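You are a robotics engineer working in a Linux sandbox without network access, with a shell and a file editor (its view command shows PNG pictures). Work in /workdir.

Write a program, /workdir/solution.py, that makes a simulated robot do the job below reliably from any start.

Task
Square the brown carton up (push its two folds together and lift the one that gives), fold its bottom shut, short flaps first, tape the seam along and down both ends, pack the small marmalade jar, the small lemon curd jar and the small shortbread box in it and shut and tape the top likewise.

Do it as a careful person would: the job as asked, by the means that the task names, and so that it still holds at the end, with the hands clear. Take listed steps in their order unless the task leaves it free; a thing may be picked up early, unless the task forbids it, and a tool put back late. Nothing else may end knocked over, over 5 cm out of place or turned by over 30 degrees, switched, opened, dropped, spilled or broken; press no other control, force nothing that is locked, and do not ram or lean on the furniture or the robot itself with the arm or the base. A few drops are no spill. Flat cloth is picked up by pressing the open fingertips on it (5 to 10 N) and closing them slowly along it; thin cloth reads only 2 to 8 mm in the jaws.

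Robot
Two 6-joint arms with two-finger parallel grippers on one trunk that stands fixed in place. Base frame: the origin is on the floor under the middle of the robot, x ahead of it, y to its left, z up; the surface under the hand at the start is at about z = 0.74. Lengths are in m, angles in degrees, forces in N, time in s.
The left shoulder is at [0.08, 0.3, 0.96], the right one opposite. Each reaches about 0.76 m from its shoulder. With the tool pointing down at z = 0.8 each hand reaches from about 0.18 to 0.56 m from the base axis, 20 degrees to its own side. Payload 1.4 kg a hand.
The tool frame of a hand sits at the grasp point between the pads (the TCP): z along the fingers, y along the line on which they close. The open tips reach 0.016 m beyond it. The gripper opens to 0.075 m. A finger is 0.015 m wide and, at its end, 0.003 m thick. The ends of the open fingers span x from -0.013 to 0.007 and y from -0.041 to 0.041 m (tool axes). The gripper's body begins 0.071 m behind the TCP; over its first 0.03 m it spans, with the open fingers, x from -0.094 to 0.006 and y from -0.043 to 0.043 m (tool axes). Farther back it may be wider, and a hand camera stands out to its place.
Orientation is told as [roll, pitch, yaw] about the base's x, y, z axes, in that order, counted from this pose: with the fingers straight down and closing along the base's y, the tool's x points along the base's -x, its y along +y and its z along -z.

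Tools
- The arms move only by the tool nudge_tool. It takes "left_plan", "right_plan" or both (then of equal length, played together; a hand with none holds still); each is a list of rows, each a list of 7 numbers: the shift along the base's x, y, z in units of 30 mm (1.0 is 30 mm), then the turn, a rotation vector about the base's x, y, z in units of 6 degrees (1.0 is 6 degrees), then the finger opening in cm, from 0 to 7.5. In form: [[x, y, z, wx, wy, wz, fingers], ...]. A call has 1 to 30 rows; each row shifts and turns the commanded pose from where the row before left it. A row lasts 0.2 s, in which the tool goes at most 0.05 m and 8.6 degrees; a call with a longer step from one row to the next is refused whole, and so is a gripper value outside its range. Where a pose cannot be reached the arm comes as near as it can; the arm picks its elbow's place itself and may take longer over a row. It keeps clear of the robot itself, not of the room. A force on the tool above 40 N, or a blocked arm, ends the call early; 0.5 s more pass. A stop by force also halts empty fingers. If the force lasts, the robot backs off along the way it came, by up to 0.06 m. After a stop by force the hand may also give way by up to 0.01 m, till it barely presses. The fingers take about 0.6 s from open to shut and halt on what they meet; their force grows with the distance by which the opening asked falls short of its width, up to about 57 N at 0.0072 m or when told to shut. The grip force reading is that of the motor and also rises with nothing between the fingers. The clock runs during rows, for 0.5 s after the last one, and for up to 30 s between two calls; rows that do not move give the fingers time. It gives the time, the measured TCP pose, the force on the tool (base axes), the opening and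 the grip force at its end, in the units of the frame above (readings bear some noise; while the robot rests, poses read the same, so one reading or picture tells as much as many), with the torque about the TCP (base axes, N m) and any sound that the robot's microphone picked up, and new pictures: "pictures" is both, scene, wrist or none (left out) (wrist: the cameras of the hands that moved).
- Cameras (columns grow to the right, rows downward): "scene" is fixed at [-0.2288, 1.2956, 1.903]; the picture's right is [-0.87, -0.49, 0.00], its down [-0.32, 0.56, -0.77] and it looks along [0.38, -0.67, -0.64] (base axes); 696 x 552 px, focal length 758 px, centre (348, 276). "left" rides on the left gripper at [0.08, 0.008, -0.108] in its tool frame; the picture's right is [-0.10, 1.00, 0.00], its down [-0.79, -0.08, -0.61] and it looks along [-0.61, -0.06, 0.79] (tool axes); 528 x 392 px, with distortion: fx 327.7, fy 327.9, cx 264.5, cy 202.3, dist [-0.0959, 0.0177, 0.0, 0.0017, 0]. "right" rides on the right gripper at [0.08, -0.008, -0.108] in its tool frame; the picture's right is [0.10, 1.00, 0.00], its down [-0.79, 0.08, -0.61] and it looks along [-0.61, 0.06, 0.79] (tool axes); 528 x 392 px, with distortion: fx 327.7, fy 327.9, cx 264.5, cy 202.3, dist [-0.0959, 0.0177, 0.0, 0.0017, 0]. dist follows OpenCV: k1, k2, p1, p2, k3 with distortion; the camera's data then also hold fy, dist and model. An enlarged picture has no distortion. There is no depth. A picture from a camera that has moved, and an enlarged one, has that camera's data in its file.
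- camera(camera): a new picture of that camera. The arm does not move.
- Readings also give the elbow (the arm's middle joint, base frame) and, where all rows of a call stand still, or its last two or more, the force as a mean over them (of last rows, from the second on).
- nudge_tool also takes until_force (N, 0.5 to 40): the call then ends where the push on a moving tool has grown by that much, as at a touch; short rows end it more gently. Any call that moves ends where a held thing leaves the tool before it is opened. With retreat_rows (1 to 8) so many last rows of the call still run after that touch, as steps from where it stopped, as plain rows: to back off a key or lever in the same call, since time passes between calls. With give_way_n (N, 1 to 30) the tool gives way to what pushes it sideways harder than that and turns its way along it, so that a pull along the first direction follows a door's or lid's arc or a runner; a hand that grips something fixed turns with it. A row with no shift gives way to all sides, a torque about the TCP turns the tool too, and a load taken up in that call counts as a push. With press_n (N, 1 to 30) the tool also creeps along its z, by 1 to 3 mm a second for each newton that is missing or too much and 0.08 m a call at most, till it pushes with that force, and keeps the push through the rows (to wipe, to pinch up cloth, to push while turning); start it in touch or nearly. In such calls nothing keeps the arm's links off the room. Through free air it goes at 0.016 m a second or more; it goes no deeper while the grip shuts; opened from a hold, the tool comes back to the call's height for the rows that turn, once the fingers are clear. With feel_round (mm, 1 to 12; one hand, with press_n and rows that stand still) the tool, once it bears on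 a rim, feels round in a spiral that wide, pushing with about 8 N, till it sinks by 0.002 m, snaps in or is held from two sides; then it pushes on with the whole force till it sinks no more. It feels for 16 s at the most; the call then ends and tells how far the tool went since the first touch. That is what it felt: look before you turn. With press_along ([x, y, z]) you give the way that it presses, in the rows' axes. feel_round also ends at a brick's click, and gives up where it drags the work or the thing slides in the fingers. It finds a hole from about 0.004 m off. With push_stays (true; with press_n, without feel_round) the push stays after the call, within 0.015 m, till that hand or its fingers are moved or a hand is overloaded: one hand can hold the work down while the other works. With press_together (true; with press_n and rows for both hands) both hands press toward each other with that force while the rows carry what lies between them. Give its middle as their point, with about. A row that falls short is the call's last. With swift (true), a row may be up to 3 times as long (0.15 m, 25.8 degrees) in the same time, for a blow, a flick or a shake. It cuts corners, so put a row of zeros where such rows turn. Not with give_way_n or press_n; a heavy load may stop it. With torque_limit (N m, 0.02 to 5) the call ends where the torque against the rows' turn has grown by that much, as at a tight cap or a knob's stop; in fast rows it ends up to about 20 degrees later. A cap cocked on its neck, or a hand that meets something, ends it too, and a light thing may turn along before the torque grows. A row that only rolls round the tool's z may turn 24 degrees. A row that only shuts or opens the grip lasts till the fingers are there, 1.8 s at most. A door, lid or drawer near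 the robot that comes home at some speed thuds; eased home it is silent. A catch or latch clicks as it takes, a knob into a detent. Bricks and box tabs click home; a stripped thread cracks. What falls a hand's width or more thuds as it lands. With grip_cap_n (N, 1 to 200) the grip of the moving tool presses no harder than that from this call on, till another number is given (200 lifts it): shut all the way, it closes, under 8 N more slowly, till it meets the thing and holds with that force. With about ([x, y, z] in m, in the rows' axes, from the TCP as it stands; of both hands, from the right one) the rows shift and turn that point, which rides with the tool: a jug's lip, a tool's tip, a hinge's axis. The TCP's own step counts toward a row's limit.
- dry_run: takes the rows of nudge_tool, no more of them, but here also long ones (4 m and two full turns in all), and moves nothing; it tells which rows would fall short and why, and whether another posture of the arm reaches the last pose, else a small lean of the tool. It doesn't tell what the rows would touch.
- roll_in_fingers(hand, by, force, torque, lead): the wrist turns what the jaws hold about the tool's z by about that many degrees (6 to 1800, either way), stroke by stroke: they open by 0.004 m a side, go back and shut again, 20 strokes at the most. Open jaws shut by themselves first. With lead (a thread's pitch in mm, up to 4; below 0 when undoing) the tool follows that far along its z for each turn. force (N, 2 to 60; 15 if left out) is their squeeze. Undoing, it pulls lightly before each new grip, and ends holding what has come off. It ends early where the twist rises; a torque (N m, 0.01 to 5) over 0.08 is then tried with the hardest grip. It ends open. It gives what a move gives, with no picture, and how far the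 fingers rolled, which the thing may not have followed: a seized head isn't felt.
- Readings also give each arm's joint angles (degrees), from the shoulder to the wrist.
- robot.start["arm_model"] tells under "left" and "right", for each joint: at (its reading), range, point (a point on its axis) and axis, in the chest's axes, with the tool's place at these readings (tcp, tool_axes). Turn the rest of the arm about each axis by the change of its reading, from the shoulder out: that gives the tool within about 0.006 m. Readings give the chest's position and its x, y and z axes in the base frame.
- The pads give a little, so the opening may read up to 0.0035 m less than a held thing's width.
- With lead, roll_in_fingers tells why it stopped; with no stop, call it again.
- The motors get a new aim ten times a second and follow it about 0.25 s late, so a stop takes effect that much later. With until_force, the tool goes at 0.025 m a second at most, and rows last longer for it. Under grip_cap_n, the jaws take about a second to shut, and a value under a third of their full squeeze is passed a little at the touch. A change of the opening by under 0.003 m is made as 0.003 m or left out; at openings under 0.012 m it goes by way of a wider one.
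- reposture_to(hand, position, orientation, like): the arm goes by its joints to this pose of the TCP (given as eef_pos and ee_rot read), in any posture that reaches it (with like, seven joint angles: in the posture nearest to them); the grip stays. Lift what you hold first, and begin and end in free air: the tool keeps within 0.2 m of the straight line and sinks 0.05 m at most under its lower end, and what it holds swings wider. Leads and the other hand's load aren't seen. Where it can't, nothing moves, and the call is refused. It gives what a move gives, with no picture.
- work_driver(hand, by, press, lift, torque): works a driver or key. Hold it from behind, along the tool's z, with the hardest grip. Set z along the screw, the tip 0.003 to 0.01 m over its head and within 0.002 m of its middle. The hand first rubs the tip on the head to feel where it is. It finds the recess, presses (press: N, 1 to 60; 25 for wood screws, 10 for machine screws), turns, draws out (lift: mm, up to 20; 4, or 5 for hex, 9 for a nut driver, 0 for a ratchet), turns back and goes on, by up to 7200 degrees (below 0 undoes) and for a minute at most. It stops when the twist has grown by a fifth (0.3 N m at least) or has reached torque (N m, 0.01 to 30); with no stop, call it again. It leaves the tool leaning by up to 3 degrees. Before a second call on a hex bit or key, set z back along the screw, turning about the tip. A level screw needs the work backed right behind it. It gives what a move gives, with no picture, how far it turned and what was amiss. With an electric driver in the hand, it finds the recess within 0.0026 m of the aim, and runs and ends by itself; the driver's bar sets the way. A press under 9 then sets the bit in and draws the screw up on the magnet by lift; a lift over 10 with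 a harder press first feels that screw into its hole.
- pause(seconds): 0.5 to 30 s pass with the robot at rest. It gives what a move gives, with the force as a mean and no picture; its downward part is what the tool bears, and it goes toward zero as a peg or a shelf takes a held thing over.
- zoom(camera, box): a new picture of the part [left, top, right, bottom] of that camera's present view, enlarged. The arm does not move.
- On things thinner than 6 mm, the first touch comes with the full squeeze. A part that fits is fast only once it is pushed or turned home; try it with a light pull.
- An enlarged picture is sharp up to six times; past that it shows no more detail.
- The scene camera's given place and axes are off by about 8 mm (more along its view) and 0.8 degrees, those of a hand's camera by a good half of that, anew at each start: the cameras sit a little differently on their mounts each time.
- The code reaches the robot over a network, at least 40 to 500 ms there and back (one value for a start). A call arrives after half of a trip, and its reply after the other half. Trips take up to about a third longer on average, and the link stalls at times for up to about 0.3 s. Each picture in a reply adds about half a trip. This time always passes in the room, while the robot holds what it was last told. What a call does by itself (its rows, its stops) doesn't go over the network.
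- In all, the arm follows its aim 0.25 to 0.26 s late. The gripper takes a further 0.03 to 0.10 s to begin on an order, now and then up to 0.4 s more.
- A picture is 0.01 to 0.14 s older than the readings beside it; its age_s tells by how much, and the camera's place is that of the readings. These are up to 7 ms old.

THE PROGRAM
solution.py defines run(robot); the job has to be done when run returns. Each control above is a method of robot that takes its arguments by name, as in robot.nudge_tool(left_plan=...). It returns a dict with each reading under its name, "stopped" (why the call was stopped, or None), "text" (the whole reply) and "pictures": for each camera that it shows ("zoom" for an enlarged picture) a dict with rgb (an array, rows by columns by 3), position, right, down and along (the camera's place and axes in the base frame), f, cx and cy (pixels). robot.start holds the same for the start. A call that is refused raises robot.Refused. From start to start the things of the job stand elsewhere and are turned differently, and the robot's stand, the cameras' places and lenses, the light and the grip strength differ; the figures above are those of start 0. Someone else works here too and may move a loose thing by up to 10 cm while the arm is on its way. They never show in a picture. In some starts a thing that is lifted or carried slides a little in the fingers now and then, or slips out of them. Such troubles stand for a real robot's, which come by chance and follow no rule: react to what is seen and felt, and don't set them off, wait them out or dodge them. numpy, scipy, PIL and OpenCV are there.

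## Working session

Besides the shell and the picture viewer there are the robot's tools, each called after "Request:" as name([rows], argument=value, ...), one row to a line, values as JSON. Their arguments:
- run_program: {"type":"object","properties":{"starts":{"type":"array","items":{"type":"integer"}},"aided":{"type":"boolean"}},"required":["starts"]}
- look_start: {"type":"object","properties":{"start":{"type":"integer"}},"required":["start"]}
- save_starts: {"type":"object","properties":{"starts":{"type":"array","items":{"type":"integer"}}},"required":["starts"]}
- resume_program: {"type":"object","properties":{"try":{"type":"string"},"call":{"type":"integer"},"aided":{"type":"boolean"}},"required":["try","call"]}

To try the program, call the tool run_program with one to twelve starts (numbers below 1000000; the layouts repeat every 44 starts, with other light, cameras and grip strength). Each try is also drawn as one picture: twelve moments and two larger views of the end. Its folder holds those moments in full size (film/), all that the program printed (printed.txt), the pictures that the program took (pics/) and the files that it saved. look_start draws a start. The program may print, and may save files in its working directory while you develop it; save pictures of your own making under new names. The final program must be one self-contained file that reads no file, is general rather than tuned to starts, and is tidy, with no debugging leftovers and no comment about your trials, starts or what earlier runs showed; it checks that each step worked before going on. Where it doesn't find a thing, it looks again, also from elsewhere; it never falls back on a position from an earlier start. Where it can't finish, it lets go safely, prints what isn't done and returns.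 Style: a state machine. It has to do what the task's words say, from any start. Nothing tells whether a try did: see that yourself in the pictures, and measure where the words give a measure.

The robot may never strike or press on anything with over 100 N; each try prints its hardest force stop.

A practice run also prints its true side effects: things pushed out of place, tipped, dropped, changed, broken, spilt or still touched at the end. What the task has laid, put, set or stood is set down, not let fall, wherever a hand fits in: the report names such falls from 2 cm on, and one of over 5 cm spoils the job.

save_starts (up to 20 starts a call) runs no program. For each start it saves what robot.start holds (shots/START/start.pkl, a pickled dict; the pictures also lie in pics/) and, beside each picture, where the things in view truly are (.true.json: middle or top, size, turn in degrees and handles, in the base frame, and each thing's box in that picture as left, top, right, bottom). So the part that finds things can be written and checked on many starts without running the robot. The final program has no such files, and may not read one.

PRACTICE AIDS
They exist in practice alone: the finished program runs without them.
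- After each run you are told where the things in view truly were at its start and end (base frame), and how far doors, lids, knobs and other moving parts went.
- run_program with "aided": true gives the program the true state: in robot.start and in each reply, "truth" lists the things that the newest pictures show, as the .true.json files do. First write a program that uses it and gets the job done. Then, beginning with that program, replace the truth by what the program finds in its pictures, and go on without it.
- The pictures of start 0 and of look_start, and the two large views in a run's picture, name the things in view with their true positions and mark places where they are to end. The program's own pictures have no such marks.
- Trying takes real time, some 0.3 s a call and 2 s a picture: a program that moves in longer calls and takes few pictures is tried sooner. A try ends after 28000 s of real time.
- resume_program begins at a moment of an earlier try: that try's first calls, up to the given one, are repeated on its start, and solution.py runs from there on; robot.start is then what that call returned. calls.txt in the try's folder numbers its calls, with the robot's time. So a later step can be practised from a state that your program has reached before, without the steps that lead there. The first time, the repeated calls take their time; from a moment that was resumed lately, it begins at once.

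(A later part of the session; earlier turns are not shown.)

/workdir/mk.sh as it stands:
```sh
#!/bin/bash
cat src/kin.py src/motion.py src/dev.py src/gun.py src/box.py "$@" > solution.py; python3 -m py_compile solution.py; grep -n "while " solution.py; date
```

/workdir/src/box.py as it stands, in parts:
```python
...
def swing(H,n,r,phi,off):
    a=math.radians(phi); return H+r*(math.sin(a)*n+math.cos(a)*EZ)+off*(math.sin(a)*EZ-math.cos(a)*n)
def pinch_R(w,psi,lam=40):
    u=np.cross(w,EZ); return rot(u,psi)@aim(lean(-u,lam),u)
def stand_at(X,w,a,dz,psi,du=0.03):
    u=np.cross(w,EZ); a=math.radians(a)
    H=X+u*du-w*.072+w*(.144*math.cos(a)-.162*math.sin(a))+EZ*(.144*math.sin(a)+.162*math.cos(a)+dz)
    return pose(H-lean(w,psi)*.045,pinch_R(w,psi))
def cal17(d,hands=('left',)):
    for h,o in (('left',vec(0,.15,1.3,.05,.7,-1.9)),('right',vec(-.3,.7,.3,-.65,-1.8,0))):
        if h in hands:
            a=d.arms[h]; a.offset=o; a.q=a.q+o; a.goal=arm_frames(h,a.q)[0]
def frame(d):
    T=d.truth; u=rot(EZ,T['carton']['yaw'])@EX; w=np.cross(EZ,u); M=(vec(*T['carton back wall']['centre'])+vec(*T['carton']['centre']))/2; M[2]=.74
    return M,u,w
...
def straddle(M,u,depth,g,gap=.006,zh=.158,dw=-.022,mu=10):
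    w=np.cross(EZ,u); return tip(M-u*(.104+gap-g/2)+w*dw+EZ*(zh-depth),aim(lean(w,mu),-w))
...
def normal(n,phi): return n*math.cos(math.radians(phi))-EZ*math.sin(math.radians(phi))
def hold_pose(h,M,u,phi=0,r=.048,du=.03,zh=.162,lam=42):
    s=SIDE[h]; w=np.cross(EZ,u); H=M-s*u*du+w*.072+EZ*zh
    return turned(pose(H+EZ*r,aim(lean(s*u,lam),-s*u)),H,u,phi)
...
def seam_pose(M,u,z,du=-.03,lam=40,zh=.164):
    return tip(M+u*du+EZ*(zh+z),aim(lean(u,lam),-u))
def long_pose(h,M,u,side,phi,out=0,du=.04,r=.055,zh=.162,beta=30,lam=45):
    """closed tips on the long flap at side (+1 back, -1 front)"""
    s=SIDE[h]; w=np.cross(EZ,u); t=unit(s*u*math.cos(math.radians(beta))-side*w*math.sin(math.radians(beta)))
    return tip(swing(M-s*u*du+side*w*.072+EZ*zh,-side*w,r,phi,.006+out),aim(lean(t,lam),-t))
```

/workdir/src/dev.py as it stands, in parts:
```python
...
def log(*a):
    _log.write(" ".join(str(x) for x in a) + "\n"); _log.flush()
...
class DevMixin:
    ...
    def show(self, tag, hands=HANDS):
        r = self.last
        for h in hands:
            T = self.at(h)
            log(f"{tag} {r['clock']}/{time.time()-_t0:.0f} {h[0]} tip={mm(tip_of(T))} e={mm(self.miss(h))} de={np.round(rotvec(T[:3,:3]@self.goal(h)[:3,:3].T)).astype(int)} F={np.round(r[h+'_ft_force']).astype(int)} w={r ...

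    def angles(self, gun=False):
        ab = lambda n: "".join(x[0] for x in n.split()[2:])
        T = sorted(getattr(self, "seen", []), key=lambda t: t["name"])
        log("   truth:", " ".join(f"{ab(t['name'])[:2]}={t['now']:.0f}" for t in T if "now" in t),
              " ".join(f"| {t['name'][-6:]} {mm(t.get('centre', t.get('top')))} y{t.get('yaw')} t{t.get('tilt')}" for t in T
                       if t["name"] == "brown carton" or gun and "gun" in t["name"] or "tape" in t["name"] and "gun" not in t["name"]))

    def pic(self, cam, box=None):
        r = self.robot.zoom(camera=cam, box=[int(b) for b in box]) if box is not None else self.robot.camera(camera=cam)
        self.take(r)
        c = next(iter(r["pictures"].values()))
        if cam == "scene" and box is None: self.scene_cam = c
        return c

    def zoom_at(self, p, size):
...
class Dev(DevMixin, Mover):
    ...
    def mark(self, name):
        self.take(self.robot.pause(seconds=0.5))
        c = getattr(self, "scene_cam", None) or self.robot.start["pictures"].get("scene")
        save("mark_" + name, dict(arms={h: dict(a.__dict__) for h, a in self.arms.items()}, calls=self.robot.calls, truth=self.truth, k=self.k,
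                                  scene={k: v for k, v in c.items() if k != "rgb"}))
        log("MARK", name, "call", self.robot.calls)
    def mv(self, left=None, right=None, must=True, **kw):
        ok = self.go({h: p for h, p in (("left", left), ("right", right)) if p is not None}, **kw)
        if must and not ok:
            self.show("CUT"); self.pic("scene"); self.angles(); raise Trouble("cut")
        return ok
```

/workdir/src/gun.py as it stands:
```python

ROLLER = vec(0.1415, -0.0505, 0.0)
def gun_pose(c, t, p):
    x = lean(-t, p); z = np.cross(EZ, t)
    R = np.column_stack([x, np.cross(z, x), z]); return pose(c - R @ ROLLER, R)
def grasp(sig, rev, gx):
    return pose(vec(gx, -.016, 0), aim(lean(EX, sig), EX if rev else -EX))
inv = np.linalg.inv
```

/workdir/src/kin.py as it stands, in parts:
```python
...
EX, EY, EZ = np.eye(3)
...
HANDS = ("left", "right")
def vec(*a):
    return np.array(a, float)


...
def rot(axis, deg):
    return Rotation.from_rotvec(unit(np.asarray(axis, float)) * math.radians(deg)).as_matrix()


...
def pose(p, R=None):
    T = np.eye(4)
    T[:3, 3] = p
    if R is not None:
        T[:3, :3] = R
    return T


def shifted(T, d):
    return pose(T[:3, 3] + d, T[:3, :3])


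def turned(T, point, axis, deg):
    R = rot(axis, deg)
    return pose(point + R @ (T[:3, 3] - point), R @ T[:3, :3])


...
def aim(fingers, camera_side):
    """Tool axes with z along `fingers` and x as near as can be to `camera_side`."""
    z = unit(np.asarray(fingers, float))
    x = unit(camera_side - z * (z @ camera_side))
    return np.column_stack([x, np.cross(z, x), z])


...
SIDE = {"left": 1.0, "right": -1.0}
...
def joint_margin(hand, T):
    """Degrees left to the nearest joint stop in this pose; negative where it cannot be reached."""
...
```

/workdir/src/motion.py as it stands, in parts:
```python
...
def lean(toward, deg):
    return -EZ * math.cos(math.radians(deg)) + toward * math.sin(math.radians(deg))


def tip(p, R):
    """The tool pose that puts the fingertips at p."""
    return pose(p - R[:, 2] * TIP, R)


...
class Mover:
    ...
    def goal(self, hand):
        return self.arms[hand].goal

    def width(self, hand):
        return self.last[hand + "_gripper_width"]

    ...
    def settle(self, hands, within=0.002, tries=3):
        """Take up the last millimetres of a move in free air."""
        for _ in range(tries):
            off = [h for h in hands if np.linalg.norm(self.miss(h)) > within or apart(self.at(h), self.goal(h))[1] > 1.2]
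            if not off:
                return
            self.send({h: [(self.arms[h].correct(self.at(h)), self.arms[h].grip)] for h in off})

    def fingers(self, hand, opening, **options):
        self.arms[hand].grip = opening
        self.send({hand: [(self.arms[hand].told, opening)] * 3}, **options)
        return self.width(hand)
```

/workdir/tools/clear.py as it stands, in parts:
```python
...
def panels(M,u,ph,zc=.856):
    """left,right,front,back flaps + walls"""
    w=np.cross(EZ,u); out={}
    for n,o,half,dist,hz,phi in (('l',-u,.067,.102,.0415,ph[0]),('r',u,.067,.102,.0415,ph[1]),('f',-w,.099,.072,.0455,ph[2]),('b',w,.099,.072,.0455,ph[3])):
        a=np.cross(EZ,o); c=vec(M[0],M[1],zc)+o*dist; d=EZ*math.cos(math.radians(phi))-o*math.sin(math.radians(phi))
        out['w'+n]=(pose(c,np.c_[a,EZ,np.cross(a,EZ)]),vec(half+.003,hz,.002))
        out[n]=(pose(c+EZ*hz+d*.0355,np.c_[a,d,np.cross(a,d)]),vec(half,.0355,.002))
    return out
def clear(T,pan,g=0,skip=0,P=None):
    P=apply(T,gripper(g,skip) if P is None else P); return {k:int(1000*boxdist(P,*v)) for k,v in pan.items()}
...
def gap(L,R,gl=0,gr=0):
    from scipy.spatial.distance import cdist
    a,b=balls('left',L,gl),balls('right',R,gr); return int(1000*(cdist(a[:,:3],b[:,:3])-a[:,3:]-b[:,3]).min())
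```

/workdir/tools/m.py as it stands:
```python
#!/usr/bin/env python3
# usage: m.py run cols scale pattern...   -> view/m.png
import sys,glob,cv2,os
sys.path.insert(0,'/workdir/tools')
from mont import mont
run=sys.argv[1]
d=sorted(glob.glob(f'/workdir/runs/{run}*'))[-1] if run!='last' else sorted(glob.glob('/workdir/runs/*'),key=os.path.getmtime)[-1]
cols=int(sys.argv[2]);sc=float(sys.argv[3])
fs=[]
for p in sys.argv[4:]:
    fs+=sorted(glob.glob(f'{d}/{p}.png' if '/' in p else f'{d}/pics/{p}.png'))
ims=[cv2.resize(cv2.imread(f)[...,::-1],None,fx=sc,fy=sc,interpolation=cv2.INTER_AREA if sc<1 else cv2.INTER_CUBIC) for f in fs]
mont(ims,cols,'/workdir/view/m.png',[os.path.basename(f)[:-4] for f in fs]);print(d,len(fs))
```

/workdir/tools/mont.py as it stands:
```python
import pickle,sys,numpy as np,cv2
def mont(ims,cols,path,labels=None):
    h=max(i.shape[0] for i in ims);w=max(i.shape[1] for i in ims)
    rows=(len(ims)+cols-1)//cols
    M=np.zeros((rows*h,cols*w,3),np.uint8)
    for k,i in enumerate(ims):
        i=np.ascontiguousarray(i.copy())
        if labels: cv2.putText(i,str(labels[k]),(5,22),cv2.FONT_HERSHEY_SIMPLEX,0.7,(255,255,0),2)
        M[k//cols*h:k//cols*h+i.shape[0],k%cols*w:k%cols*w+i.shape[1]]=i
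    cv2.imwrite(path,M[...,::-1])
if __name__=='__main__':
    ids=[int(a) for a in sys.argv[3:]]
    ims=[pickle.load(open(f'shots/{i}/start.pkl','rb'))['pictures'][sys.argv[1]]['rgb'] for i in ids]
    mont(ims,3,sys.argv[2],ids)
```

```bash
cd /workdir && cat >> src/box.py <<'E'
def over_pose(h,M,u,phi,out=0,dd=.02,zh=.158,end=-.005):
    s=SIDE[h]; w=np.cross(EZ,u); k=np.interp(phi,(55,115),(1,0)); t=rot(EZ,s*20*k)@(s*u)
    r=np.interp(phi,(110,160),(.058,.048))
    p=swing(M-s*u*.102+w*((.07-dd-end)*k+end)+EZ*zh,s*u,r,phi,.006+out)
    return tip(p,rot(u,10*k)@aim(lean(t,np.interp(phi,(0,90,130,175),(52,46,33,0))),-t))
E
cat > /tmp/b1.py <<'E'
exec(open('/workdir/tools/clear.py').read())
for az,M in ((-90,vec(.36,0,.74)),(-78,vec(.36,-.04,.74))):
  u=rot(EZ,az)@EX; w=np.cross(EZ,u)
  for du,lam in ((.06,50),(.07,55)):
    print('az',az,du,lam)
    H=lambda a: hold_pose('right',M,u,a,du=du,lam=lam)
    for phi in (0,60,90,120,150,172):
        L=over_pose('left',M,u,phi); c=clear(L,panels(M,u,(phi,0,0,0)))
        print('  ',phi,int(joint_margin('left',L)),gap(L,H(0)),{k:v for k,v in c.items() if v<20})
    H=lambda a: hold_pose('left',M,u,a,du=du,lam=lam)
    print('  Lhold',[int(joint_margin('left',H(a))) for a in (0,40,60)])
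    for phi in (0,60,90,100):
        R=over_pose('right',M,u,phi,dd=.05,end=-.015); c=clear(R,panels(M,u,(90,phi,0,40 if phi>80 else 0)))
        print('  R',phi,int(joint_margin('right',R)),gap(H(0),R),gap(H(40),R),{k:v for k,v in c.items() if v<20})
    print('   front',[(gap(H(40),long_pose('right',M,u,-1,a)),int(joint_margin('right',long_pose('right',M,u,-1,a))),clear(long_pose('right',M,u,-1,a),panels(M,u,(90,90,a,40)))['b']) for a in (0,30,60,90)],[clear(H(35),panels(M,u,(90,90,a,35)))['f'] for a in (0,15,30,45,60)])
    Q=long_pose('right',M,u,-1,90)
    print('   back',[(gap(long_pose('left',M,u,1,a,beta=0),Q),int(joint_margin('left',long_pose('left',M,u,1,a,beta=0)))) for a in (20,45,90)],'seam',gap(seam_pose(M,u,0),Q,.075),joint_margin('left',seam_pose(M,u,.06)))
E
python3 /tmp/b1.py
```

```text
az -90 0.06 50
   0 49 139 {'l': 0, 'b': 18}
   60 53 81 {'l': 1}
   90 54 76 {'l': 0, 'b': 18}
   120 55 74 {'wl': 19, 'l': -1, 'f': 19}
   150 43 40 {'wl': 7, 'l': -1}
   172 32 0 {'wl': 1, 'l': -1}
  Lhold [42, 37, 20]
  R 0 43 148 137 {'r': 0}
  R 60 47 90 74 {'r': 1, 'f': 16}
  R 90 52 83 60 {'r': 0, 'f': 11, 'b': 5}
  R 100 55 81 54 {'r': -1, 'f': 10, 'b': 0}
   front [(80, 45, 97), (67, 48, 69), (55, 48, 44), (48, 45, 30)] [30, 17, 8, 3, 11]
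   back [(72, 39), (59, 44), (37, 48)] seam 16 40.01927310046031
az -90 0.07 55
   0 49 157 {'l': 0, 'b': 18}
   60 53 100 {'l': 1}
   90 54 93 {'l': 0, 'b': 18}
   120 55 87 {'wl': 19, 'l': -1, 'f': 19}
   150 43 59 {'wl': 7, 'l': -1}
   172 32 19 {'wl': 1, 'l': -1}
  Lhold [36, 35, 18]
  R 0 43 166 156 {'r': 0}
  R 60 47 109 93 {'r': 1, 'f': 16}
  R 90 52 100 79 {'r': 0, 'f': 11, 'b': 5}
  R 100 55 96 73 {'r': -1, 'f': 10, 'b': 0}
   front [(96, 45, 97), (85, 48, 69), (73, 48, 44), (68, 45, 30)] [30, 17, 8, 10, 19]
   back [(72, 39), (59, 44), (37, 48)] seam 16 40.01927310046031
az -78 0.06 50
   0 42 139 {'l': 0, 'b': 18}
   60 50 81 {'l': 1}
   90 52 76 {'l': 0, 'b': 18}
   120 60 74 {'wl': 19, 'l': -1}
   150 47 29 {'wl': 7, 'l': -1, 'f': 19}
   172 30 -6 {'wl': 1, 'l': -1, 'f': 19}
  Lhold [51, 37, 24]
  R 0 37 148 137 {'r': 0}
  R 60 46 90 74 {'r': 1, 'f': 16}
  R 90 45 83 60 {'r': 0, 'f': 11, 'b': 5}
  R 100 47 81 54 {'r': -1, 'f': 10, 'b': 0}
   front [(80, 45, 97), (67, 49, 69), (55, 50, 44), (48, 47, 30)] [30, 17, 8, 3, 11]
   back [(72, 54), (59, 57), (37, 59)] seam 16 50.995006886649676
az -78 0.07 55
   0 42 157 {'l': 0, 'b': 18}
   60 50 100 {'l': 1}
   90 52 93 {'l': 0, 'b': 18}
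   120 60 87 {'wl': 19, 'l': -1}
   150 47 47 {'wl': 7, 'l': -1, 'f': 19}
   172 30 9 {'wl': 1, 'l': -1, 'f': 19}
  Lhold [46, 32, 20]
  R 0 37 166 156 {'r': 0}
  R 60 46 109 93 {'r': 1, 'f': 16}
  R 90 45 100 79 {'r': 0, 'f': 11, 'b': 5}
  R 100 47 96 73 {'r': -1, 'f': 10, 'b': 0}
   front [(96, 45, 97), (85, 49, 69), (73, 50, 44), (68, 47, 30)] [30, 17, 8, 10, 19]
   back [(72, 54), (59, 57), (37, 59)] seam 16 50.995006886649676
```

```bash
cd /workdir && cat > exp/g5.py <<'E'
def run(robot):
    d=Dev(robot,('020','tube')); l=['left']; r=['right']; cal17(d,HANDS)
    c=d.truth['carton']; u=rot(EZ,c['yaw'])@EX; w=np.cross(EZ,u); C=vec(c['centre'][0],c['centre'][1],0.74); LAM=60; DU=.07
    def look(tag): d.show(tag); d.zoom_at(M+EZ*.15,.45); d.angles()
    P=pose(C+u*(DU+.028)-w*0.092+EZ*0.152,pinch_R(w,68,LAM))
    d.mv(right=[shifted(P,-P[:3,2]*.06+EZ*0.04),shifted(P,-P[:3,2]*.05)],grip=6,free=True); d.settle(r,0.003,1)
    d.mv(right=P,step=0.015); d.fingers('right',0); M=C; look('pinch')
    u=rot(EZ,-85)@EX; w2=np.cross(EZ,u); M=vec(.37,0,.74)
    S=lambda a,dz,psi: pose(stand_at(M,w2,a,dz,psi,DU)[:3,3],pinch_R(w2,psi,LAM))
    d.mv(right=[shifted(P,EZ*0.04),pose(P[:3,3]+EZ*0.10,pinch_R(w,42,LAM)),S(28,.02,22)],step=0.02)
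    d.mv(right=[S(*s) for s in ((26,0,20),(17,0,13),(8,0,6),(0,0,0))],step=0.012); d.settle(r,.003,1)
    d.mv(right=(d.goal('right'),-EZ*4)); look('held'); d.mark('held')
    M,u,w=frame(d)
    S=lambda out: tip(M-u*(.108+out)-w*.055+EZ*.14,rot(u,15)@aim(lean(u,52),-u))
    d.mv(left=[shifted(S(.08),EZ*.06),S(.05)],grip=0,free=True); d.settle(l,.003,1)
    d.mv(left=S(-.004),step=.008); look('pre'); M,u,w=frame(d)
    P=lambda h,phi,f=0,**k: (over_pose(h,M,u,phi,**k),f*normal(SIDE[h]*u,phi))
    d.mv(left=[S(.025),P('left',0,out=.02)],step=.02); d.settle(l,.003,1)
    d.mv(left=[P('left',0),P('left',15,2)]+[P('left',a,3) for a in (30,45,60,75,90,105,120)],step=.012); look('L120'); M,u,w=frame(d)
    d.mv(left=[P('left',a,3) for a in (135,150,162,170)],step=.012); look('L170')
    d.mv(left=[P('left',150),P('left',125),P('left',105),P('left',80,out=.02),shifted(P('left',60,out=.02)[0],EZ*.03-u*.06)],step=.03); look('left'); d.mark('left')
    G=d.goal('right'); d.mv(right=G); d.fingers('right',6)
    d.mv(right=[shifted(G,u*.07+EZ*.05)]); look('free'); M,u,w=frame(d)
    K=dict(du=.07,lam=55)
    H=hold_pose('left',M,u,**K); d.mv(left=[shifted(H,-H[:3,2]*.07)],grip=5,free=True); d.settle(l,.003,1)
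    d.mv(left=H,step=.02); d.fingers('left',0); d.mv(left=(H,-EZ*4)); look('held'); M,u,w=frame(d)
    k=dict(dd=.05,end=-.015)
    d.mv(right=[shifted(P('right',0,out=.05,**k)[0],EZ*.02),P('right',0,out=.02,**k)],grip=0,free=True); d.settle(r,.003,1)
    d.mv(right=[P('right',0,**k),P('right',15,1,**k)]+[P('right',a,3,**k) for a in (30,45,60,75,90,98)],step=.015); look('R98'); d.k.update(M=M,u=u); d.mark('shorts')
    d.mv(left=[(hold_pose('left',M,u,a,**K),-EZ*4) for a in (15,30,42)],step=.012); look('twist'); d.mark('twisted')
    if d.truth['carton back bottom flap']['now']<22: return
    Q=lambda h,side,phi,f=0,**k: (long_pose(h,M,u,side,phi,**k),f*normal(-side*w,phi))
    d.mv(right=[P('right',80,out=.01,**k),shifted(P('right',30,out=.02,**k)[0],EZ*.04),shifted(Q('right',-1,0,out=.025)[0],EZ*.04),Q('right',-1,0,out=.025)],step=.03); d.settle(r,.003,1); look('front0')
    d.mv(right=[Q('right',-1,a,f) for a,f in ((0,0),(15,2),(30,3),(45,4))],step=.012); look('front45')
    if d.truth['carton front bottom flap']['now']<25: return
    d.mv(right=[Q('right',-1,a,5) for a in (60,75,92)],step=.012); look('front90'); d.mark('front')
    G=d.goal('left'); d.mv(left=G); d.fingers('left',4)
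    B=lambda *a,**k: Q('left',1,*a,beta=0,**k)
    d.mv(left=[shifted(G,-u*.07+EZ*.03),(shifted(B(15,out=.02)[0],-u*.06+EZ*.02),0*EZ,0),B(15,out=.02)],step=.03); look('back0')
    d.mv(left=[B(a,f) for a,f in ((20,0),(35,2),(50,3),(70,4),(92,5))],step=.012); look('back90'); d.mark('both')
    d.mv(left=shifted(B(50,out=.02)[0],EZ*.02),right=[shifted(Q('right',-1,50,out=.02)[0],EZ*.02),pose(vec(.42,-.3,.95),aim(lean(EX,20),-EX))]); look('rest'); M,u,w=frame(d)
    d.mv(left=seam_pose(M,u,.06),grip=7.5); d.settle(l,.003,1)
    d.mv(left=[(seam_pose(M,u,.02),-EZ*4),(seam_pose(M,u,0),-EZ*9)],step=.012); look('shut'); d.k.update(zip('Muw',frame(d))); d.mark('shut')
E
./mk.sh exp/g5.py
```

```text
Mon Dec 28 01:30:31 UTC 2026
```

Request:
resume_program(try="020_start17", call=29, aided=true)

```text
start 17: the program crashed; ended at 92 s after 28 calls; force stops 0; side effects: none; picture: runs/039_start17/film.png
truly, at the start (base frame, m): brown carton middle [0.421, 0.073, 0.742], turned -95.0 degrees; small marmalade jar middle [0.397, 0.376, 0.771], turned 36.0 degrees; brown carton inside top [0.382, 0.076, 0.813], turned -95.0 degrees; small lemon curd jar middle [0.524, 0.442, 0.771], turned 104.0 degrees; small shortbread box middle [0.574, -0.13, 0.76], turned 68.0 degrees; brown carton back bottom flap middle [0.329, -0.06, 0.751], turned to 0.0 degrees (shut 90.0, open 0.0); brown carton left bottom flap middle [0.346, 0.109, 0.748], turned to 0.0 degrees (shut 90.0, open 0.0); brown carton back wall middle [0.41, -0.067, 0.751], turned to 178.0 degrees (shut 90.0, open 0.0); brown carton front bottom flap middle [0.34, 0.079, 0.742], turned to 0.0 degrees (shut 90.0, open 0.0); brown carton left wall middle [0.424, 0.103, 0.748], turned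 to 2.0 degrees (shut 90.0, open 0.0); brown carton back top flap middle [0.491, -0.073, 0.751], turned to 0.0 degrees (shut 90.0, open 0.0); brown carton left top flap middle [0.501, 0.097, 0.748], turned to 0.0 degrees (shut 90.0, open 0.0); brown carton front top flap middle [0.502, 0.066, 0.742], turned to 0.0 degrees (shut 90.0, open 0.0); red tape gun middle [0.532, -0.289, 0.769], turned 3.0 degrees
truly, at the end (base frame, m): brown carton middle [0.456, 0.098, 0.742], turned -97.0 degrees; small marmalade jar middle [0.397, 0.376, 0.771], turned 36.0 degrees; small lemon curd jar middle [0.524, 0.442, 0.771], turned 104.0 degrees; small shortbread box middle [0.574, -0.13, 0.76], turned 68.0 degrees; brown carton left top flap middle [0.544, 0.179, 0.813], turned to 0.0 degrees (shut 90.0, open 0.0); brown carton back top flap middle [0.534, 0.067, 0.884], turned to 0.0 degrees (shut 90.0, open 0.0); brown carton back wall middle [0.453, 0.077, 0.884], turned to 98.8 degrees (shut 90.0, open 0.0); brown carton left wall middle [0.467, 0.189, 0.813], turned to 81.2 degrees (shut 90.0, open 0.0); brown carton left bottom flap middle [0.39, 0.198, 0.813], turned to 0.0 degrees (shut 90.0, open 0.0); brown carton back bottom flap middle [0.372, 0.087, 0.884], turned to 0.0 degrees (shut 90.0, open 0.0); brown carton right wall middle [0.442, -0.014, 0.813], turned to 81.2 degrees (shut 90.0, open 0.0); brown carton right top flap middle [0.519, -0.023, 0.812], turned to -0.0 degrees (shut 90.0, open 0.0); brown carton right bottom flap middle [0.365, -0.003, 0.812], turned to 1.0 degrees (shut 90.0, open 0.0); brown carton front top flap middle [0.536, 0.088, 0.742], turned to 0.5 degrees (shut 90.0, open 0.0); red tape gun middle [0.532, -0.289, 0.769], turned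 3.0 degrees; brown carton front bottom flap middle [0.375, 0.108, 0.742], turned to 0.1 degrees (shut 90.0, open 0.0)
truly, parts that move: brown carton back bottom flap turns from 90 (shut) to 0 (open) degrees: 0 at the start, 0 to 0 on the way, 0 at the end; brown carton left bottom flap turns from 90 (shut) to 0 (open) degrees: 0 at the start, 0 to 0 on the way, 0 at the end; brown carton back wall turns from 90 (shut) to 0 (open) degrees: 178 at the start, 70.4 to 178 on the way, 98.8 at the end; brown carton front bottom flap turns from 90 (shut) to 0 (open) degrees: 0 at the start, 0 to 0.1 on the way, 0.1 at the end; brown carton left wall turns from 90 (shut) to 0 (open) degrees: 2 at the start, 2 to 109.6 on the way, 81.2 at the end; brown carton back top flap turns from 90 (shut) to 0 (open) degrees: 0 at the start, 0 to 0 on the way, 0 at the end; brown carton left top flap turns from 90 (shut) to 0 (open) degrees: 0 at the start, 0 to 0 on the way, 0 at the end; brown carton front top flap turns from 90 (shut) to 0 (open) degrees: 0 at the start, 0 to 0.5 on the way, 0.5 at the end
Traceback (most recent call last):
  File "solution.py", line 509, in run
    H=hold_pose('left',M,u,**K); d.mv(left=[shifted(H,-H[:3,2]*.07)],grip=5,free=True); d.settle(l,.003,1)
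                                 ~~~~^^^^^^^^^^^^^^^^^^^^^^^^^^^^^^^^^^^^^^^^^^^^^^^^^
  File "solution.py", line 415, in mv
    ok = self.go({h: p for h, p in (("left", left), ("right", right)) if p is not None}, **kw)
  File "solution.py", line 311, in go
    self.arms[h].joints(T)
    ~~~~~~~~~~~~~~~~~~~^^^
  File "solution.py", line 207, in joints
    raise Trouble(f"the {self.hand} hand cannot reach {np.round(T[:3, 3], 3)}")
<run_path>.Trouble: the left hand cannot reach [0.534 0.208 0.99 ]
```

```bash
cd /workdir && ./L | cut -c1-170; python3 tools/m.py last 4 0.5 '*zoom*'
```

```text
pinch 52.5/17 l tip=[271 304 940] e=[-3  0  1] de=[0 0 0] F=[5 1 2] w=0.0
pinch 52.5/17 r tip=[333  -7 891] e=[ 0 -1  2] de=[ 1  0 -1] F=[ 0 -4  4] w=0.0
   truth: bb=0 bt=0 bw=99 fb=0 ft=0 lb=0 lt=0 lw=81 rb=1 rt=-0 rw=81 | carton [456  98 742] y-97.0 t0
held 61.2/32 l tip=[270 304 940] e=[-3  0  1] de=[1 0 0] F=[5 1 2] w=0.0
held 61.2/32 r tip=[440 -53 926] e=[ -7  -3 -13] de=[-1  4  0] F=[-9  0 -2] w=0.0
   truth: bb=0 bt=0 bw=99 fb=0 ft=0 lb=0 lt=0 lw=81 rb=1 rt=-0 rw=81 | carton [456  98 742] y-97.0 t0
MARK held call 40
pre 71.4/48 l tip=[418 195 880] e=[ 6 -2  0] de=[ 0 -2 -1] F=[7 4 0] w=0.0
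pre 71.4/48 r tip=[440 -54 926] e=[ -6  -4 -13] de=[-1  4  0] F=[-8  0 -1] w=0.0
   truth: bb=0 bt=0 bw=99 fb=0 ft=0 lb=0 lt=0 lw=81 rb=1 rt=-0 rw=81 | carton [456  98 742] y-97.0 t0
L120 79.6/61 l tip=[465 137 881] e=[10 -1  6] de=[-1 -3 -1] F=[-9  0  3] w=0.0
L120 79.6/61 r tip=[441 -54 925] e=[ -6  -5 -14] de=[-1  4 -1] F=[-6  0  0] w=0.0
   truth: bb=0 bt=0 bw=98 fb=0 ft=0 lb=0 lt=0 lw=82 rb=1 rt=-0 rw=82 | carton [456  98 742] y-97.0 t0
L170 82.1/68 l tip=[473 200 872] e=[13 24 20] de=[ 4 -4  0] F=[-6  4  5] w=0.0
L170 82.1/68 r tip=[441 -54 925] e=[ -6  -5 -14] de=[-1  4 -1] F=[-5  1 -1] w=0.0
   truth: bb=0 bt=0 bw=70 fb=0 ft=0 lb=0 lt=0 lw=110 rb=1 rt=-0 rw=110 | carton [456  98 742] y-97.0 t0
left 86.1/75 l tip=[518 208 974] e=[ 3  1 -5] de=[0 0 0] F=[-9 -3 -4] w=0.0
left 86.1/75 r tip=[441 -54 925] e=[ -5  -5 -14] de=[-1  4 -1] F=[-6  0 -1] w=0.0
   truth: bb=0 bt=0 bw=99 fb=0 ft=0 lb=0 lt=0 lw=81 rb=1 rt=-0 rw=81 | carton [456  98 742] y-97.0 t0
MARK left call 53
free 92.0/84 l tip=[515 207 975] e=[ 1  1 -4] de=[0 1 0] F=[-8 -3 -4] w=0.0
free 92.0/84 r tip=[ 440 -119  987] e=[ 2  0 -2] de=[ 0  0 -1] F=[-1  0 -5] w=59.5
   truth: bb=0 bt=0 bw=99 fb=0 ft=0 lb=0 lt=0 lw=81 rb=1 rt=-0 rw=81 | carton [456  98 742] y-97.0 t0
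/workdir/runs/039_start17 7
```

View /workdir/view/m.png

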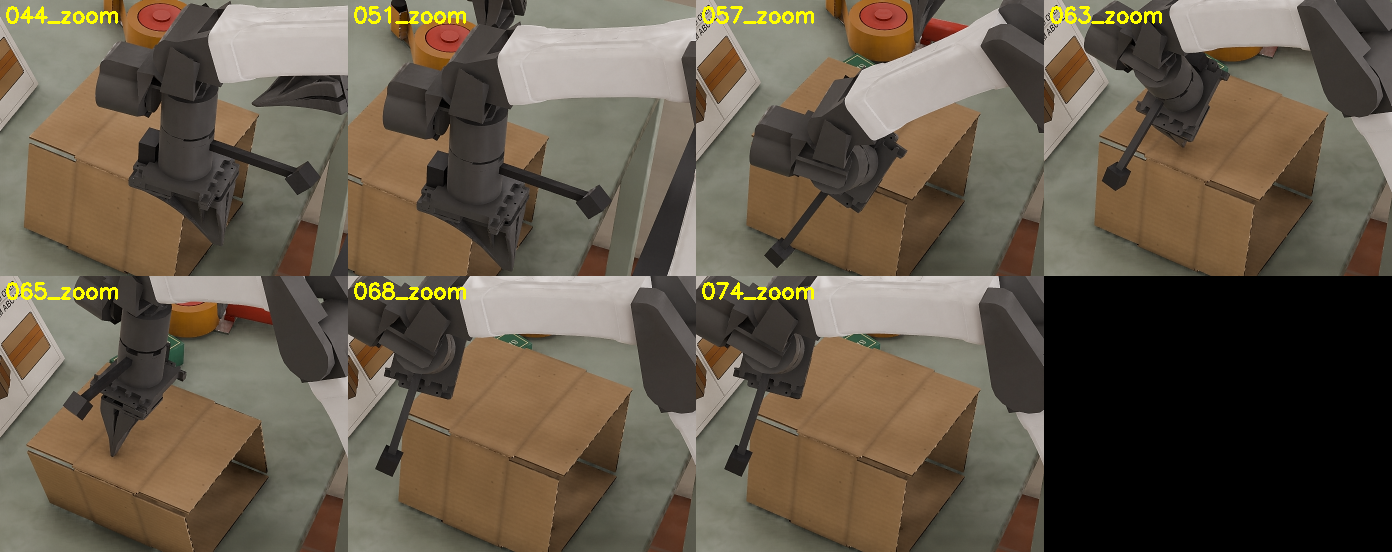

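```bash
cd /workdir && python3 - <<'E'
s=open('exp/g5.py').read()
s=s.replace("c=d.truth['carton']; u=rot(EZ,c['yaw'])@EX; w=np.cross(EZ,u); C=vec(c['centre'][0],c['centre'][1],0.74);","d.pic('scene'); d.pic('right'); u=rot(EZ,d.truth['carton']['yaw'])@EX; w=np.cross(EZ,u); C=vec(*d.truth['carton back wall']['centre']); log(C,u);")
s=s.replace("P=pose(C+u*(DU+.028)-w*0.092+EZ*0.152,","P=pose(C+u*DU-w*0.092+EZ*0.004,")
s=s.replace("M=C; look('pinch')","M=C-EZ*.14; look('pinch'); assert d.width('right')>.0005")
open('exp/g5.py','w').write(s)
E
./mk.sh exp/g5.py
```

```text
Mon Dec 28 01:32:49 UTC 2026
```

Request:
resume_program(try="020_start17", call=29, aided=true)

```text
start 17: the program crashed; ended at 54 s after 7 calls; force stops 0; side effects: none; picture: runs/040_start17/film.png
truly, at the start (base frame, m): brown carton middle [0.421, 0.073, 0.742], turned -95.0 degrees; small marmalade jar middle [0.397, 0.376, 0.771], turned 36.0 degrees; brown carton inside top [0.382, 0.076, 0.813], turned -95.0 degrees; small lemon curd jar middle [0.524, 0.442, 0.771], turned 104.0 degrees; small shortbread box middle [0.574, -0.13, 0.76], turned 68.0 degrees; brown carton back bottom flap middle [0.329, -0.06, 0.751], turned to 0.0 degrees (shut 90.0, open 0.0); brown carton left bottom flap middle [0.346, 0.109, 0.748], turned to 0.0 degrees (shut 90.0, open 0.0); brown carton back wall middle [0.41, -0.067, 0.751], turned to 178.0 degrees (shut 90.0, open 0.0); brown carton front bottom flap middle [0.34, 0.079, 0.742], turned to 0.0 degrees (shut 90.0, open 0.0); brown carton left wall middle [0.424, 0.103, 0.748], turned to 2.0 degrees (shut 90.0, open 0.0); brown carton back top flap middle [0.491, -0.073, 0.751], turned to 0.0 degrees (shut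 90.0, open 0.0); brown carton left top flap middle [0.501, 0.097, 0.748], turned to 0.0 degrees (shut 90.0, open 0.0); brown carton front top flap middle [0.502, 0.066, 0.742], turned to 0.0 degrees (shut 90.0, open 0.0); red tape gun middle [0.532, -0.289, 0.769], turned 3.0 degrees
truly, at the end (base frame, m): brown carton middle [0.461, 0.101, 0.742], turned -98.0 degrees; small marmalade jar middle [0.397, 0.376, 0.771], turned 36.0 degrees; small lemon curd jar middle [0.524, 0.442, 0.771], turned 104.0 degrees; brown carton right bottom flap middle [0.37, 0.001, 0.813], turned to 1.3 degrees (shut 90.0, open 0.0); brown carton back bottom flap middle [0.378, 0.091, 0.884], turned to 0.0 degrees (shut 90.0, open 0.0); brown carton right wall middle [0.446, -0.01, 0.813], turned to 81.2 degrees (shut 90.0, open 0.0); brown carton back wall middle [0.459, 0.08, 0.884], turned to 98.8 degrees (shut 90.0, open 0.0); brown carton front bottom flap middle [0.381, 0.112, 0.742], turned to 0.1 degrees (shut 90.0, open 0.0); brown carton left bottom flap middle [0.397, 0.202, 0.813], turned to 0.0 degrees (shut 90.0, open 0.0); brown carton back top flap middle [0.539, 0.07, 0.884], turned to 0.0 degrees (shut 90.0, open 0.0); brown carton left wall middle [0.473, 0.192, 0.813], turned to 81.2 degrees (shut 90.0, open 0.0); brown carton front top flap middle [0.542, 0.091, 0.742], turned to 0.6 degrees (shut 90.0, open 0.0); brown carton left top flap middle [0.55, 0.182, 0.813], turned to 0.0 degrees (shut 90.0, open 0.0); red tape gun middle [0.532, -0.289, 0.769], turned 3.0 degrees
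truly, parts that move: brown carton back bottom flap turns from 90 (shut) to 0 (open) degrees: 0 at the start, 0 to 0 on the way, 0 at the end; brown carton left bottom flap turns from 90 (shut) to 0 (open) degrees: 0 at the start, 0 to 0 on the way, 0 at the end; brown carton back wall turns from 90 (shut) to 0 (open) degrees: 178 at the start, 98.2 to 178 on the way, 98.8 at the end; brown carton front bottom flap turns from 90 (shut) to 0 (open) degrees: 0 at the start, 0 to 0.1 on the way, 0.1 at the end; brown carton left wall turns from 90 (shut) to 0 (open) degrees: 2 at the start, 2 to 81.8 on the way, 81.2 at the end; brown carton back top flap turns from 90 (shut) to 0 (open) degrees: 0 at the start, 0 to 0 on the way, 0 at the end; brown carton left top flap turns from 90 (shut) to 0 (open) degrees: 0 at the start, 0 to 0 on the way, 0 at the end; brown carton front top flap turns from 90 (shut) to 0 (open) degrees: 0 at the start, 0 to 0.6 on the way, 0.6 at the end
Traceback (most recent call last):
  File "solution.py", line 491, in run
    d.mv(right=P,step=0.015); d.fingers('right',0); M=C-EZ*.14; look('pinch'); assert d.width('right')>.0005
                                                                                      ^^^^^^^^^^^^^^^^^^^^^^
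AssertionError
```

```bash
cd /workdir && ./L | cut -c1-170; python3 tools/m.py last 4 0.5 '*zoom*'
```

```text
[0.423 0.05  0.884] [-0.0872 -0.9962  0.    ]
pinch 53.2/15 l tip=[271 304 940] e=[-3  0  1] de=[0 0 0] F=[5 2 2] w=0.0
pinch 53.2/15 r tip=[332   0 882] e=[-1 -2 -3] de=[0 1 0] F=[-1 -3  5] w=0.0
   truth: bb=0 bt=0 bw=99 fb=0 ft=1 lb=0 lt=0 lw=81 rb=1 rt=-0 rw=81 | carton [461 101 742] y-98.0 t0
/workdir/runs/040_start17 1
```

View /workdir/view/m.png

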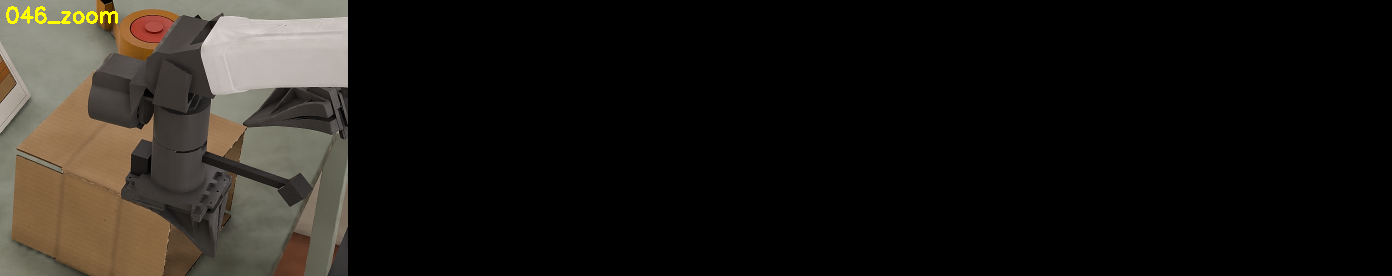

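```bash
cd /workdir && python3 - <<'E'
s=open('exp/g5.py').read()
s=s.replace("LAM=60; DU=.07","LAM=42; DU=.045")
a=s.index("    d.mv(left=[P('left',a,3) for a in (135,150"); b=s.index("    K=dict(du=.07")
s=s[:a]+"""    d.mv(left=[P('left',105),P('left',80,out=.02),shifted(P('left',60,out=.02)[0],EZ*.03-u*.06)],step=.03); d.mark('left')
    G=d.goal('right'); d.mv(right=G); d.fingers('right',6)
    d.mv(right=[turned(shifted(G,u*.06+EZ*.05),G[:3,3]+EZ*.05,u,25),pose(G[:3,3]+u*.15+EZ*.03-w*.03,aim(lean(w,45),-w))]); look('free'); M,u,w=frame(d)
    Z=lambda depth,g: (straddle(M,u,depth,g,gap=.008,dw=-.026,mu=8),0*EZ,g*100)
    d.mv(left=[Z(-.09,.065)],free=True); d.mv(left=Z(-.04,.065)); d.settle(l,.003,1)
    d.mv(left=[Z(.0,.065),Z(.02,.065),Z(.04,.065)],step=.012); look('in')
    d.mv(left=[Z(.04,g) for g in (.05,.035,.022,.012)],step=.004); look('squeezed')
    d.mv(left=[Z(.04,.04),Z(.02,.06),Z(-.03,.065),Z(-.09,.065)],step=.02); look('out'); M,u,w=frame(d); d.mark('over')
"""+s[b:]
open('exp/g5.py','w').write(s)
E
./mk.sh exp/g5.py
```

```text
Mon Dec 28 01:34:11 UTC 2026
```

Request:
resume_program(try="020_start17", call=29, aided=true)

```text
start 17: the program ran to its end; ended at 130 s after 50 calls; force stops 0; side effects: gr carton back bottom is still touched; gr carton left bottom is still touched; gr carton right bottom is still touched; picture: runs/041_start17/film.png
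truly, at the start (base frame, m): brown carton middle [0.421, 0.073, 0.742], turned -95.0 degrees; small marmalade jar middle [0.397, 0.376, 0.771], turned 36.0 degrees; brown carton inside top [0.382, 0.076, 0.813], turned -95.0 degrees; small lemon curd jar middle [0.524, 0.442, 0.771], turned 104.0 degrees; small shortbread box middle [0.574, -0.13, 0.76], turned 68.0 degrees; brown carton back bottom flap middle [0.329, -0.06, 0.751], turned to 0.0 degrees (shut 90.0, open 0.0); brown carton left bottom flap middle [0.346, 0.109, 0.748], turned to 0.0 degrees (shut 90.0, open 0.0); brown carton back wall middle [0.41, -0.067, 0.751], turned to 178.0 degrees (shut 90.0, open 0.0); brown carton front bottom flap middle [0.34, 0.079, 0.742], turned to 0.0 degrees (shut 90.0, open 0.0); brown carton left wall middle [0.424, 0.103, 0.748], turned to 2.0 degrees (shut 90.0, open 0.0); brown carton back top flap middle [0.491, -0.073, 0.751], turned to 0.0 degrees (shut 90.0, open 0.0); brown carton left top flap middle [0.501, 0.097, 0.748], turned to 0.0 degrees (shut 90.0, open 0.0); brown carton front top flap middle [0.502, 0.066, 0.742], turned to 0.0 degrees (shut 90.0, open 0.0); red tape gun middle [0.532, -0.289, 0.769], turned 3.0 degrees
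truly, at the end (base frame, m): brown carton middle [0.305, 0.042, 0.856], turned -69.0 degrees; small marmalade jar middle [0.397, 0.376, 0.771], turned 36.0 degrees; brown carton inside top [0.37, 0.067, 0.899], turned -69.0 degrees; small lemon curd jar middle [0.524, 0.442, 0.771], turned 104.0 degrees; small shortbread box middle [0.574, -0.13, 0.76], turned 68.0 degrees; brown carton right bottom flap middle [0.407, -0.062, 0.937], turned to 5.2 degrees (shut 90.0, open 0.0); brown carton right wall middle [0.411, -0.063, 0.859], turned to 60.4 degrees (shut 90.0, open 0.0); brown carton back bottom flap middle [0.442, 0.02, 0.944], turned to 0.0 degrees (shut 90.0, open 0.0); brown carton left bottom flap middle [0.334, 0.107, 0.93], turned to 33.0 degrees (shut 90.0, open 0.0); brown carton back wall middle [0.447, 0.022, 0.863], turned to 119.6 degrees (shut 90.0, open 0.0); brown carton right top flap middle [0.415, -0.062, 0.782], turned to -0.0 degrees (shut 90.0, open 0.0); brown carton left wall middle [0.341, 0.127, 0.859], turned to 60.4 degrees (shut 90.0, open 0.0); brown carton front bottom flap middle [0.291, 0.037, 0.935], turned to -16.3 degrees (shut 90.0, open 0.0); brown carton back top flap middle [0.45, 0.024, 0.782], turned to 1.0 degrees (shut 90.0, open 0.0); brown carton left top flap middle [0.345, 0.13, 0.782], turned to -1.5 degrees (shut 90.0, open 0.0); brown carton front top flap middle [0.312, 0.045, 0.775], turned to 5.4 degrees (shut 90.0, open 0.0)
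truly, parts that move: brown carton back bottom flap turns from 90 (shut) to 0 (open) degrees: 0 at the start, -12.9 to 1.4 on the way, 0 at the end; brown carton left bottom flap turns from 90 (shut) to 0 (open) degrees: 0 at the start, 0 to 92.3 on the way, 33 at the end; brown carton back wall turns from 90 (shut) to 0 (open) degrees: 178 at the start, 89.7 to 178 on the way, 119.6 at the end; brown carton front bottom flap turns from 90 (shut) to 0 (open) degrees: 0 at the start, -16.3 to 0 on the way, -16.3 at the end; brown carton left wall turns from 90 (shut) to 0 (open) degrees: 2 at the start, 2 to 90.3 on the way, 60.4 at the end; brown carton back top flap turns from 90 (shut) to 0 (open) degrees: 0 at the start, -3.7 to 1.3 on the way, 1 at the end; brown carton left top flap turns from 90 (shut) to 0 (open) degrees: 0 at the start, -1.7 to 0 on the way, -1.5 at the end; brown carton front top flap turns from 90 (shut) to 0 (open) degrees: 0 at the start, 0 to 9 on the way, 5.4 at the end
```

```bash
cd /workdir && ./L | cut -c1-170; python3 tools/m.py last 4 0.5 '*zoom*'
```

```text
[0.423 0.05  0.884] [-0.0872 -0.9962  0.    ]
pinch 52.4/19 l tip=[271 304 940] e=[-3  0  1] de=[0 0 0] F=[5 2 2] w=0.0
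pinch 52.4/19 r tip=[344  29 906] e=[ 5  6 22] de=[ 3 -4  0] F=[-3 -3  5] w=2.7
   truth: bb=-13 bt=0 bw=99 fb=0 ft=4 lb=0 lt=0 lw=81 rb=-0 rt=-0 rw=81 | carton [429  80 751] y-97.0 t5
held 61.5/45 l tip=[270 304 940] e=[-3  0  1] de=[1 0 0] F=[4 2 1] w=0.0
held 61.5/45 r tip=[446 -24 943] e=[1 4 8] de=[2 0 0] F=[-9 -6  3] w=2.7
   truth: bb=1 bt=0 bw=97 fb=0 ft=1 lb=0 lt=0 lw=83 rb=-0 rt=-0 rw=83 | carton [300  12 859] y-86.0 t91
MARK held call 42
pre 71.2/70 l tip=[314 106 883] e=[ 4 -2  3] de=[-1 -1  1] F=[-5  3  0] w=0.0
pre 71.2/70 r tip=[446 -24 943] e=[1 4 8] de=[1 0 0] F=[-7 -5  4] w=2.7
   truth: bb=1 bt=0 bw=90 fb=0 ft=1 lb=0 lt=0 lw=90 rb=-0 rt=-0 rw=90 | carton [300  -7 859] y-86.0 t91
L120 78.0/91 l tip=[401  46 894] e=[38 -3 19] de=[-1 -9  1] F=[-3  3  4] w=0.0
L120 78.0/91 r tip=[441 -25 942] e=[-4  3  7] de=[ 1  2 -1] F=[-8 -5  5] w=2.7
   truth: bb=-2 bt=-4 bw=93 fb=-2 ft=1 lb=92 lt=0 lw=87 rb=-0 rt=-0 rw=87 | carton [293   1 857] y-86.0 t90
MARK left call 51
free 90.0/117 l tip=[403 130 986] e=[2 0 6] de=[ 0 -1  0] F=[-1 -1 -4] w=0.0
free 90.0/117 r tip=[ 439 -189  963] e=[ 1  0 -3] de=[0 0 1] F=[-7 -2 -4] w=60.5
   truth: bb=-2 bt=-2 bw=93 fb=-2 lb=48 lt=0 lw=87 rb=-0 rt=-0 rw=87 | carton [294   1 856] y-86.0 t90
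in 98.5/132 l tip=[337  80 857] e=[ 2  0 -1] de=[ 0 -1  0] F=[ 0 -1  3] w=64.9
in 98.5/132 r tip=[ 439 -191  963] e=[ 1 -2 -2] de=[ 0  0 -1] F=[-6 -2 -4] w=60.5
   truth: bb=-2 bt=-2 bw=93 fb=-2 ft=0 lb=48 lt=0 lw=87 rb=-0 rt=-0 rw=87 | carton [294   1 856] y-86.0 t90
squeezed 101.1/139 l tip=[334 101 868] e=[ 2 -6 10] de=[-2 -1  0] F=[ 7 -4  8] w=35.0
squeezed 101.1/139 r tip=[ 439 -191  964] e=[ 2 -2 -2] de=[ 0  0 -1] F=[-6 -2 -4] w=60.5
   truth: bb=-1 bt=-1 bw=93 fb=-1 ft=2 lb=34 lt=0 lw=87 rb=-0 rt=-0 rw=87 | carton [304  -1 865] y-78.0 t90
out 103.8/146 l tip=[335  78 987] e=[ 1 -2 -1] de=[ 0 -1  1] F=[-5  6 -5] w=63.6
out 103.8/146 r tip=[ 439 -191  964] e=[ 2 -2 -2] de=[ 0  0 -1] F=[-5 -2 -3] w=60.5
   truth: bb=-1 bw=95 fb=-1 ft=1 lb=41 lt=0 lw=85 rb=-0 rt=-0 rw=85 | carton [306  -2 856] y-77.0 t90
MARK over call 65
held 114.7/165 l tip=[436  81 936] e=[ 2  1 -5] de=[0 0 1] F=[-4  3  5] w=2.4
held 114.7/165 r tip=[ 440 -191  965] e=[ 3 -1 -1] de=[ 0  0 -1] F=[-4 -1 -2] w=60.5
   truth: bb=1 bt=0 bw=95 fb=-2 ft=1 lb=44 lt=0 lw=85 rb=-0 rt=-0 rw=85 | carton [315  -4 856] y-76.0 t90
R98 123.9/197 l tip=[438  84 936] e=[ 4  5 -4] de=[0 1 2] F=[-4  3  6] w=2.7
R98 123.9/197 r tip=[403 -62 889] e=[ 11 -25  -7] de=[-5 -1 -4] F=[-7 -8  2] w=0.0
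   truth: bb=-0 bt=1 bw=115 fb=-13 ft=0 lb=33 lt=0 lw=65 rb=6 rt=-0 rw=65 | carton [318  46 856] y-75.0 t90
MARK shorts call 76
twist 128.0/209 l tip=[418  82 943] e=[ 1  8 13] de=[-6  6  5] F=[ 2 11 18] w=19.7
twist 128.0/209 r tip=[392 -65 890] e=[  0 -29  -6] de=[-5  1 -3] F=[ -7 -12   4] w=0.0
   truth: bb=-0 bt=1 bw=119 fb=-16 ft=8 lb=33 lt=-2 lw=61 rb=6 rt=-0 rw=61 | carton [302  41 855] y-69.0 t87
MARK twisted call 79
/workdir/runs/041_start17 11
```

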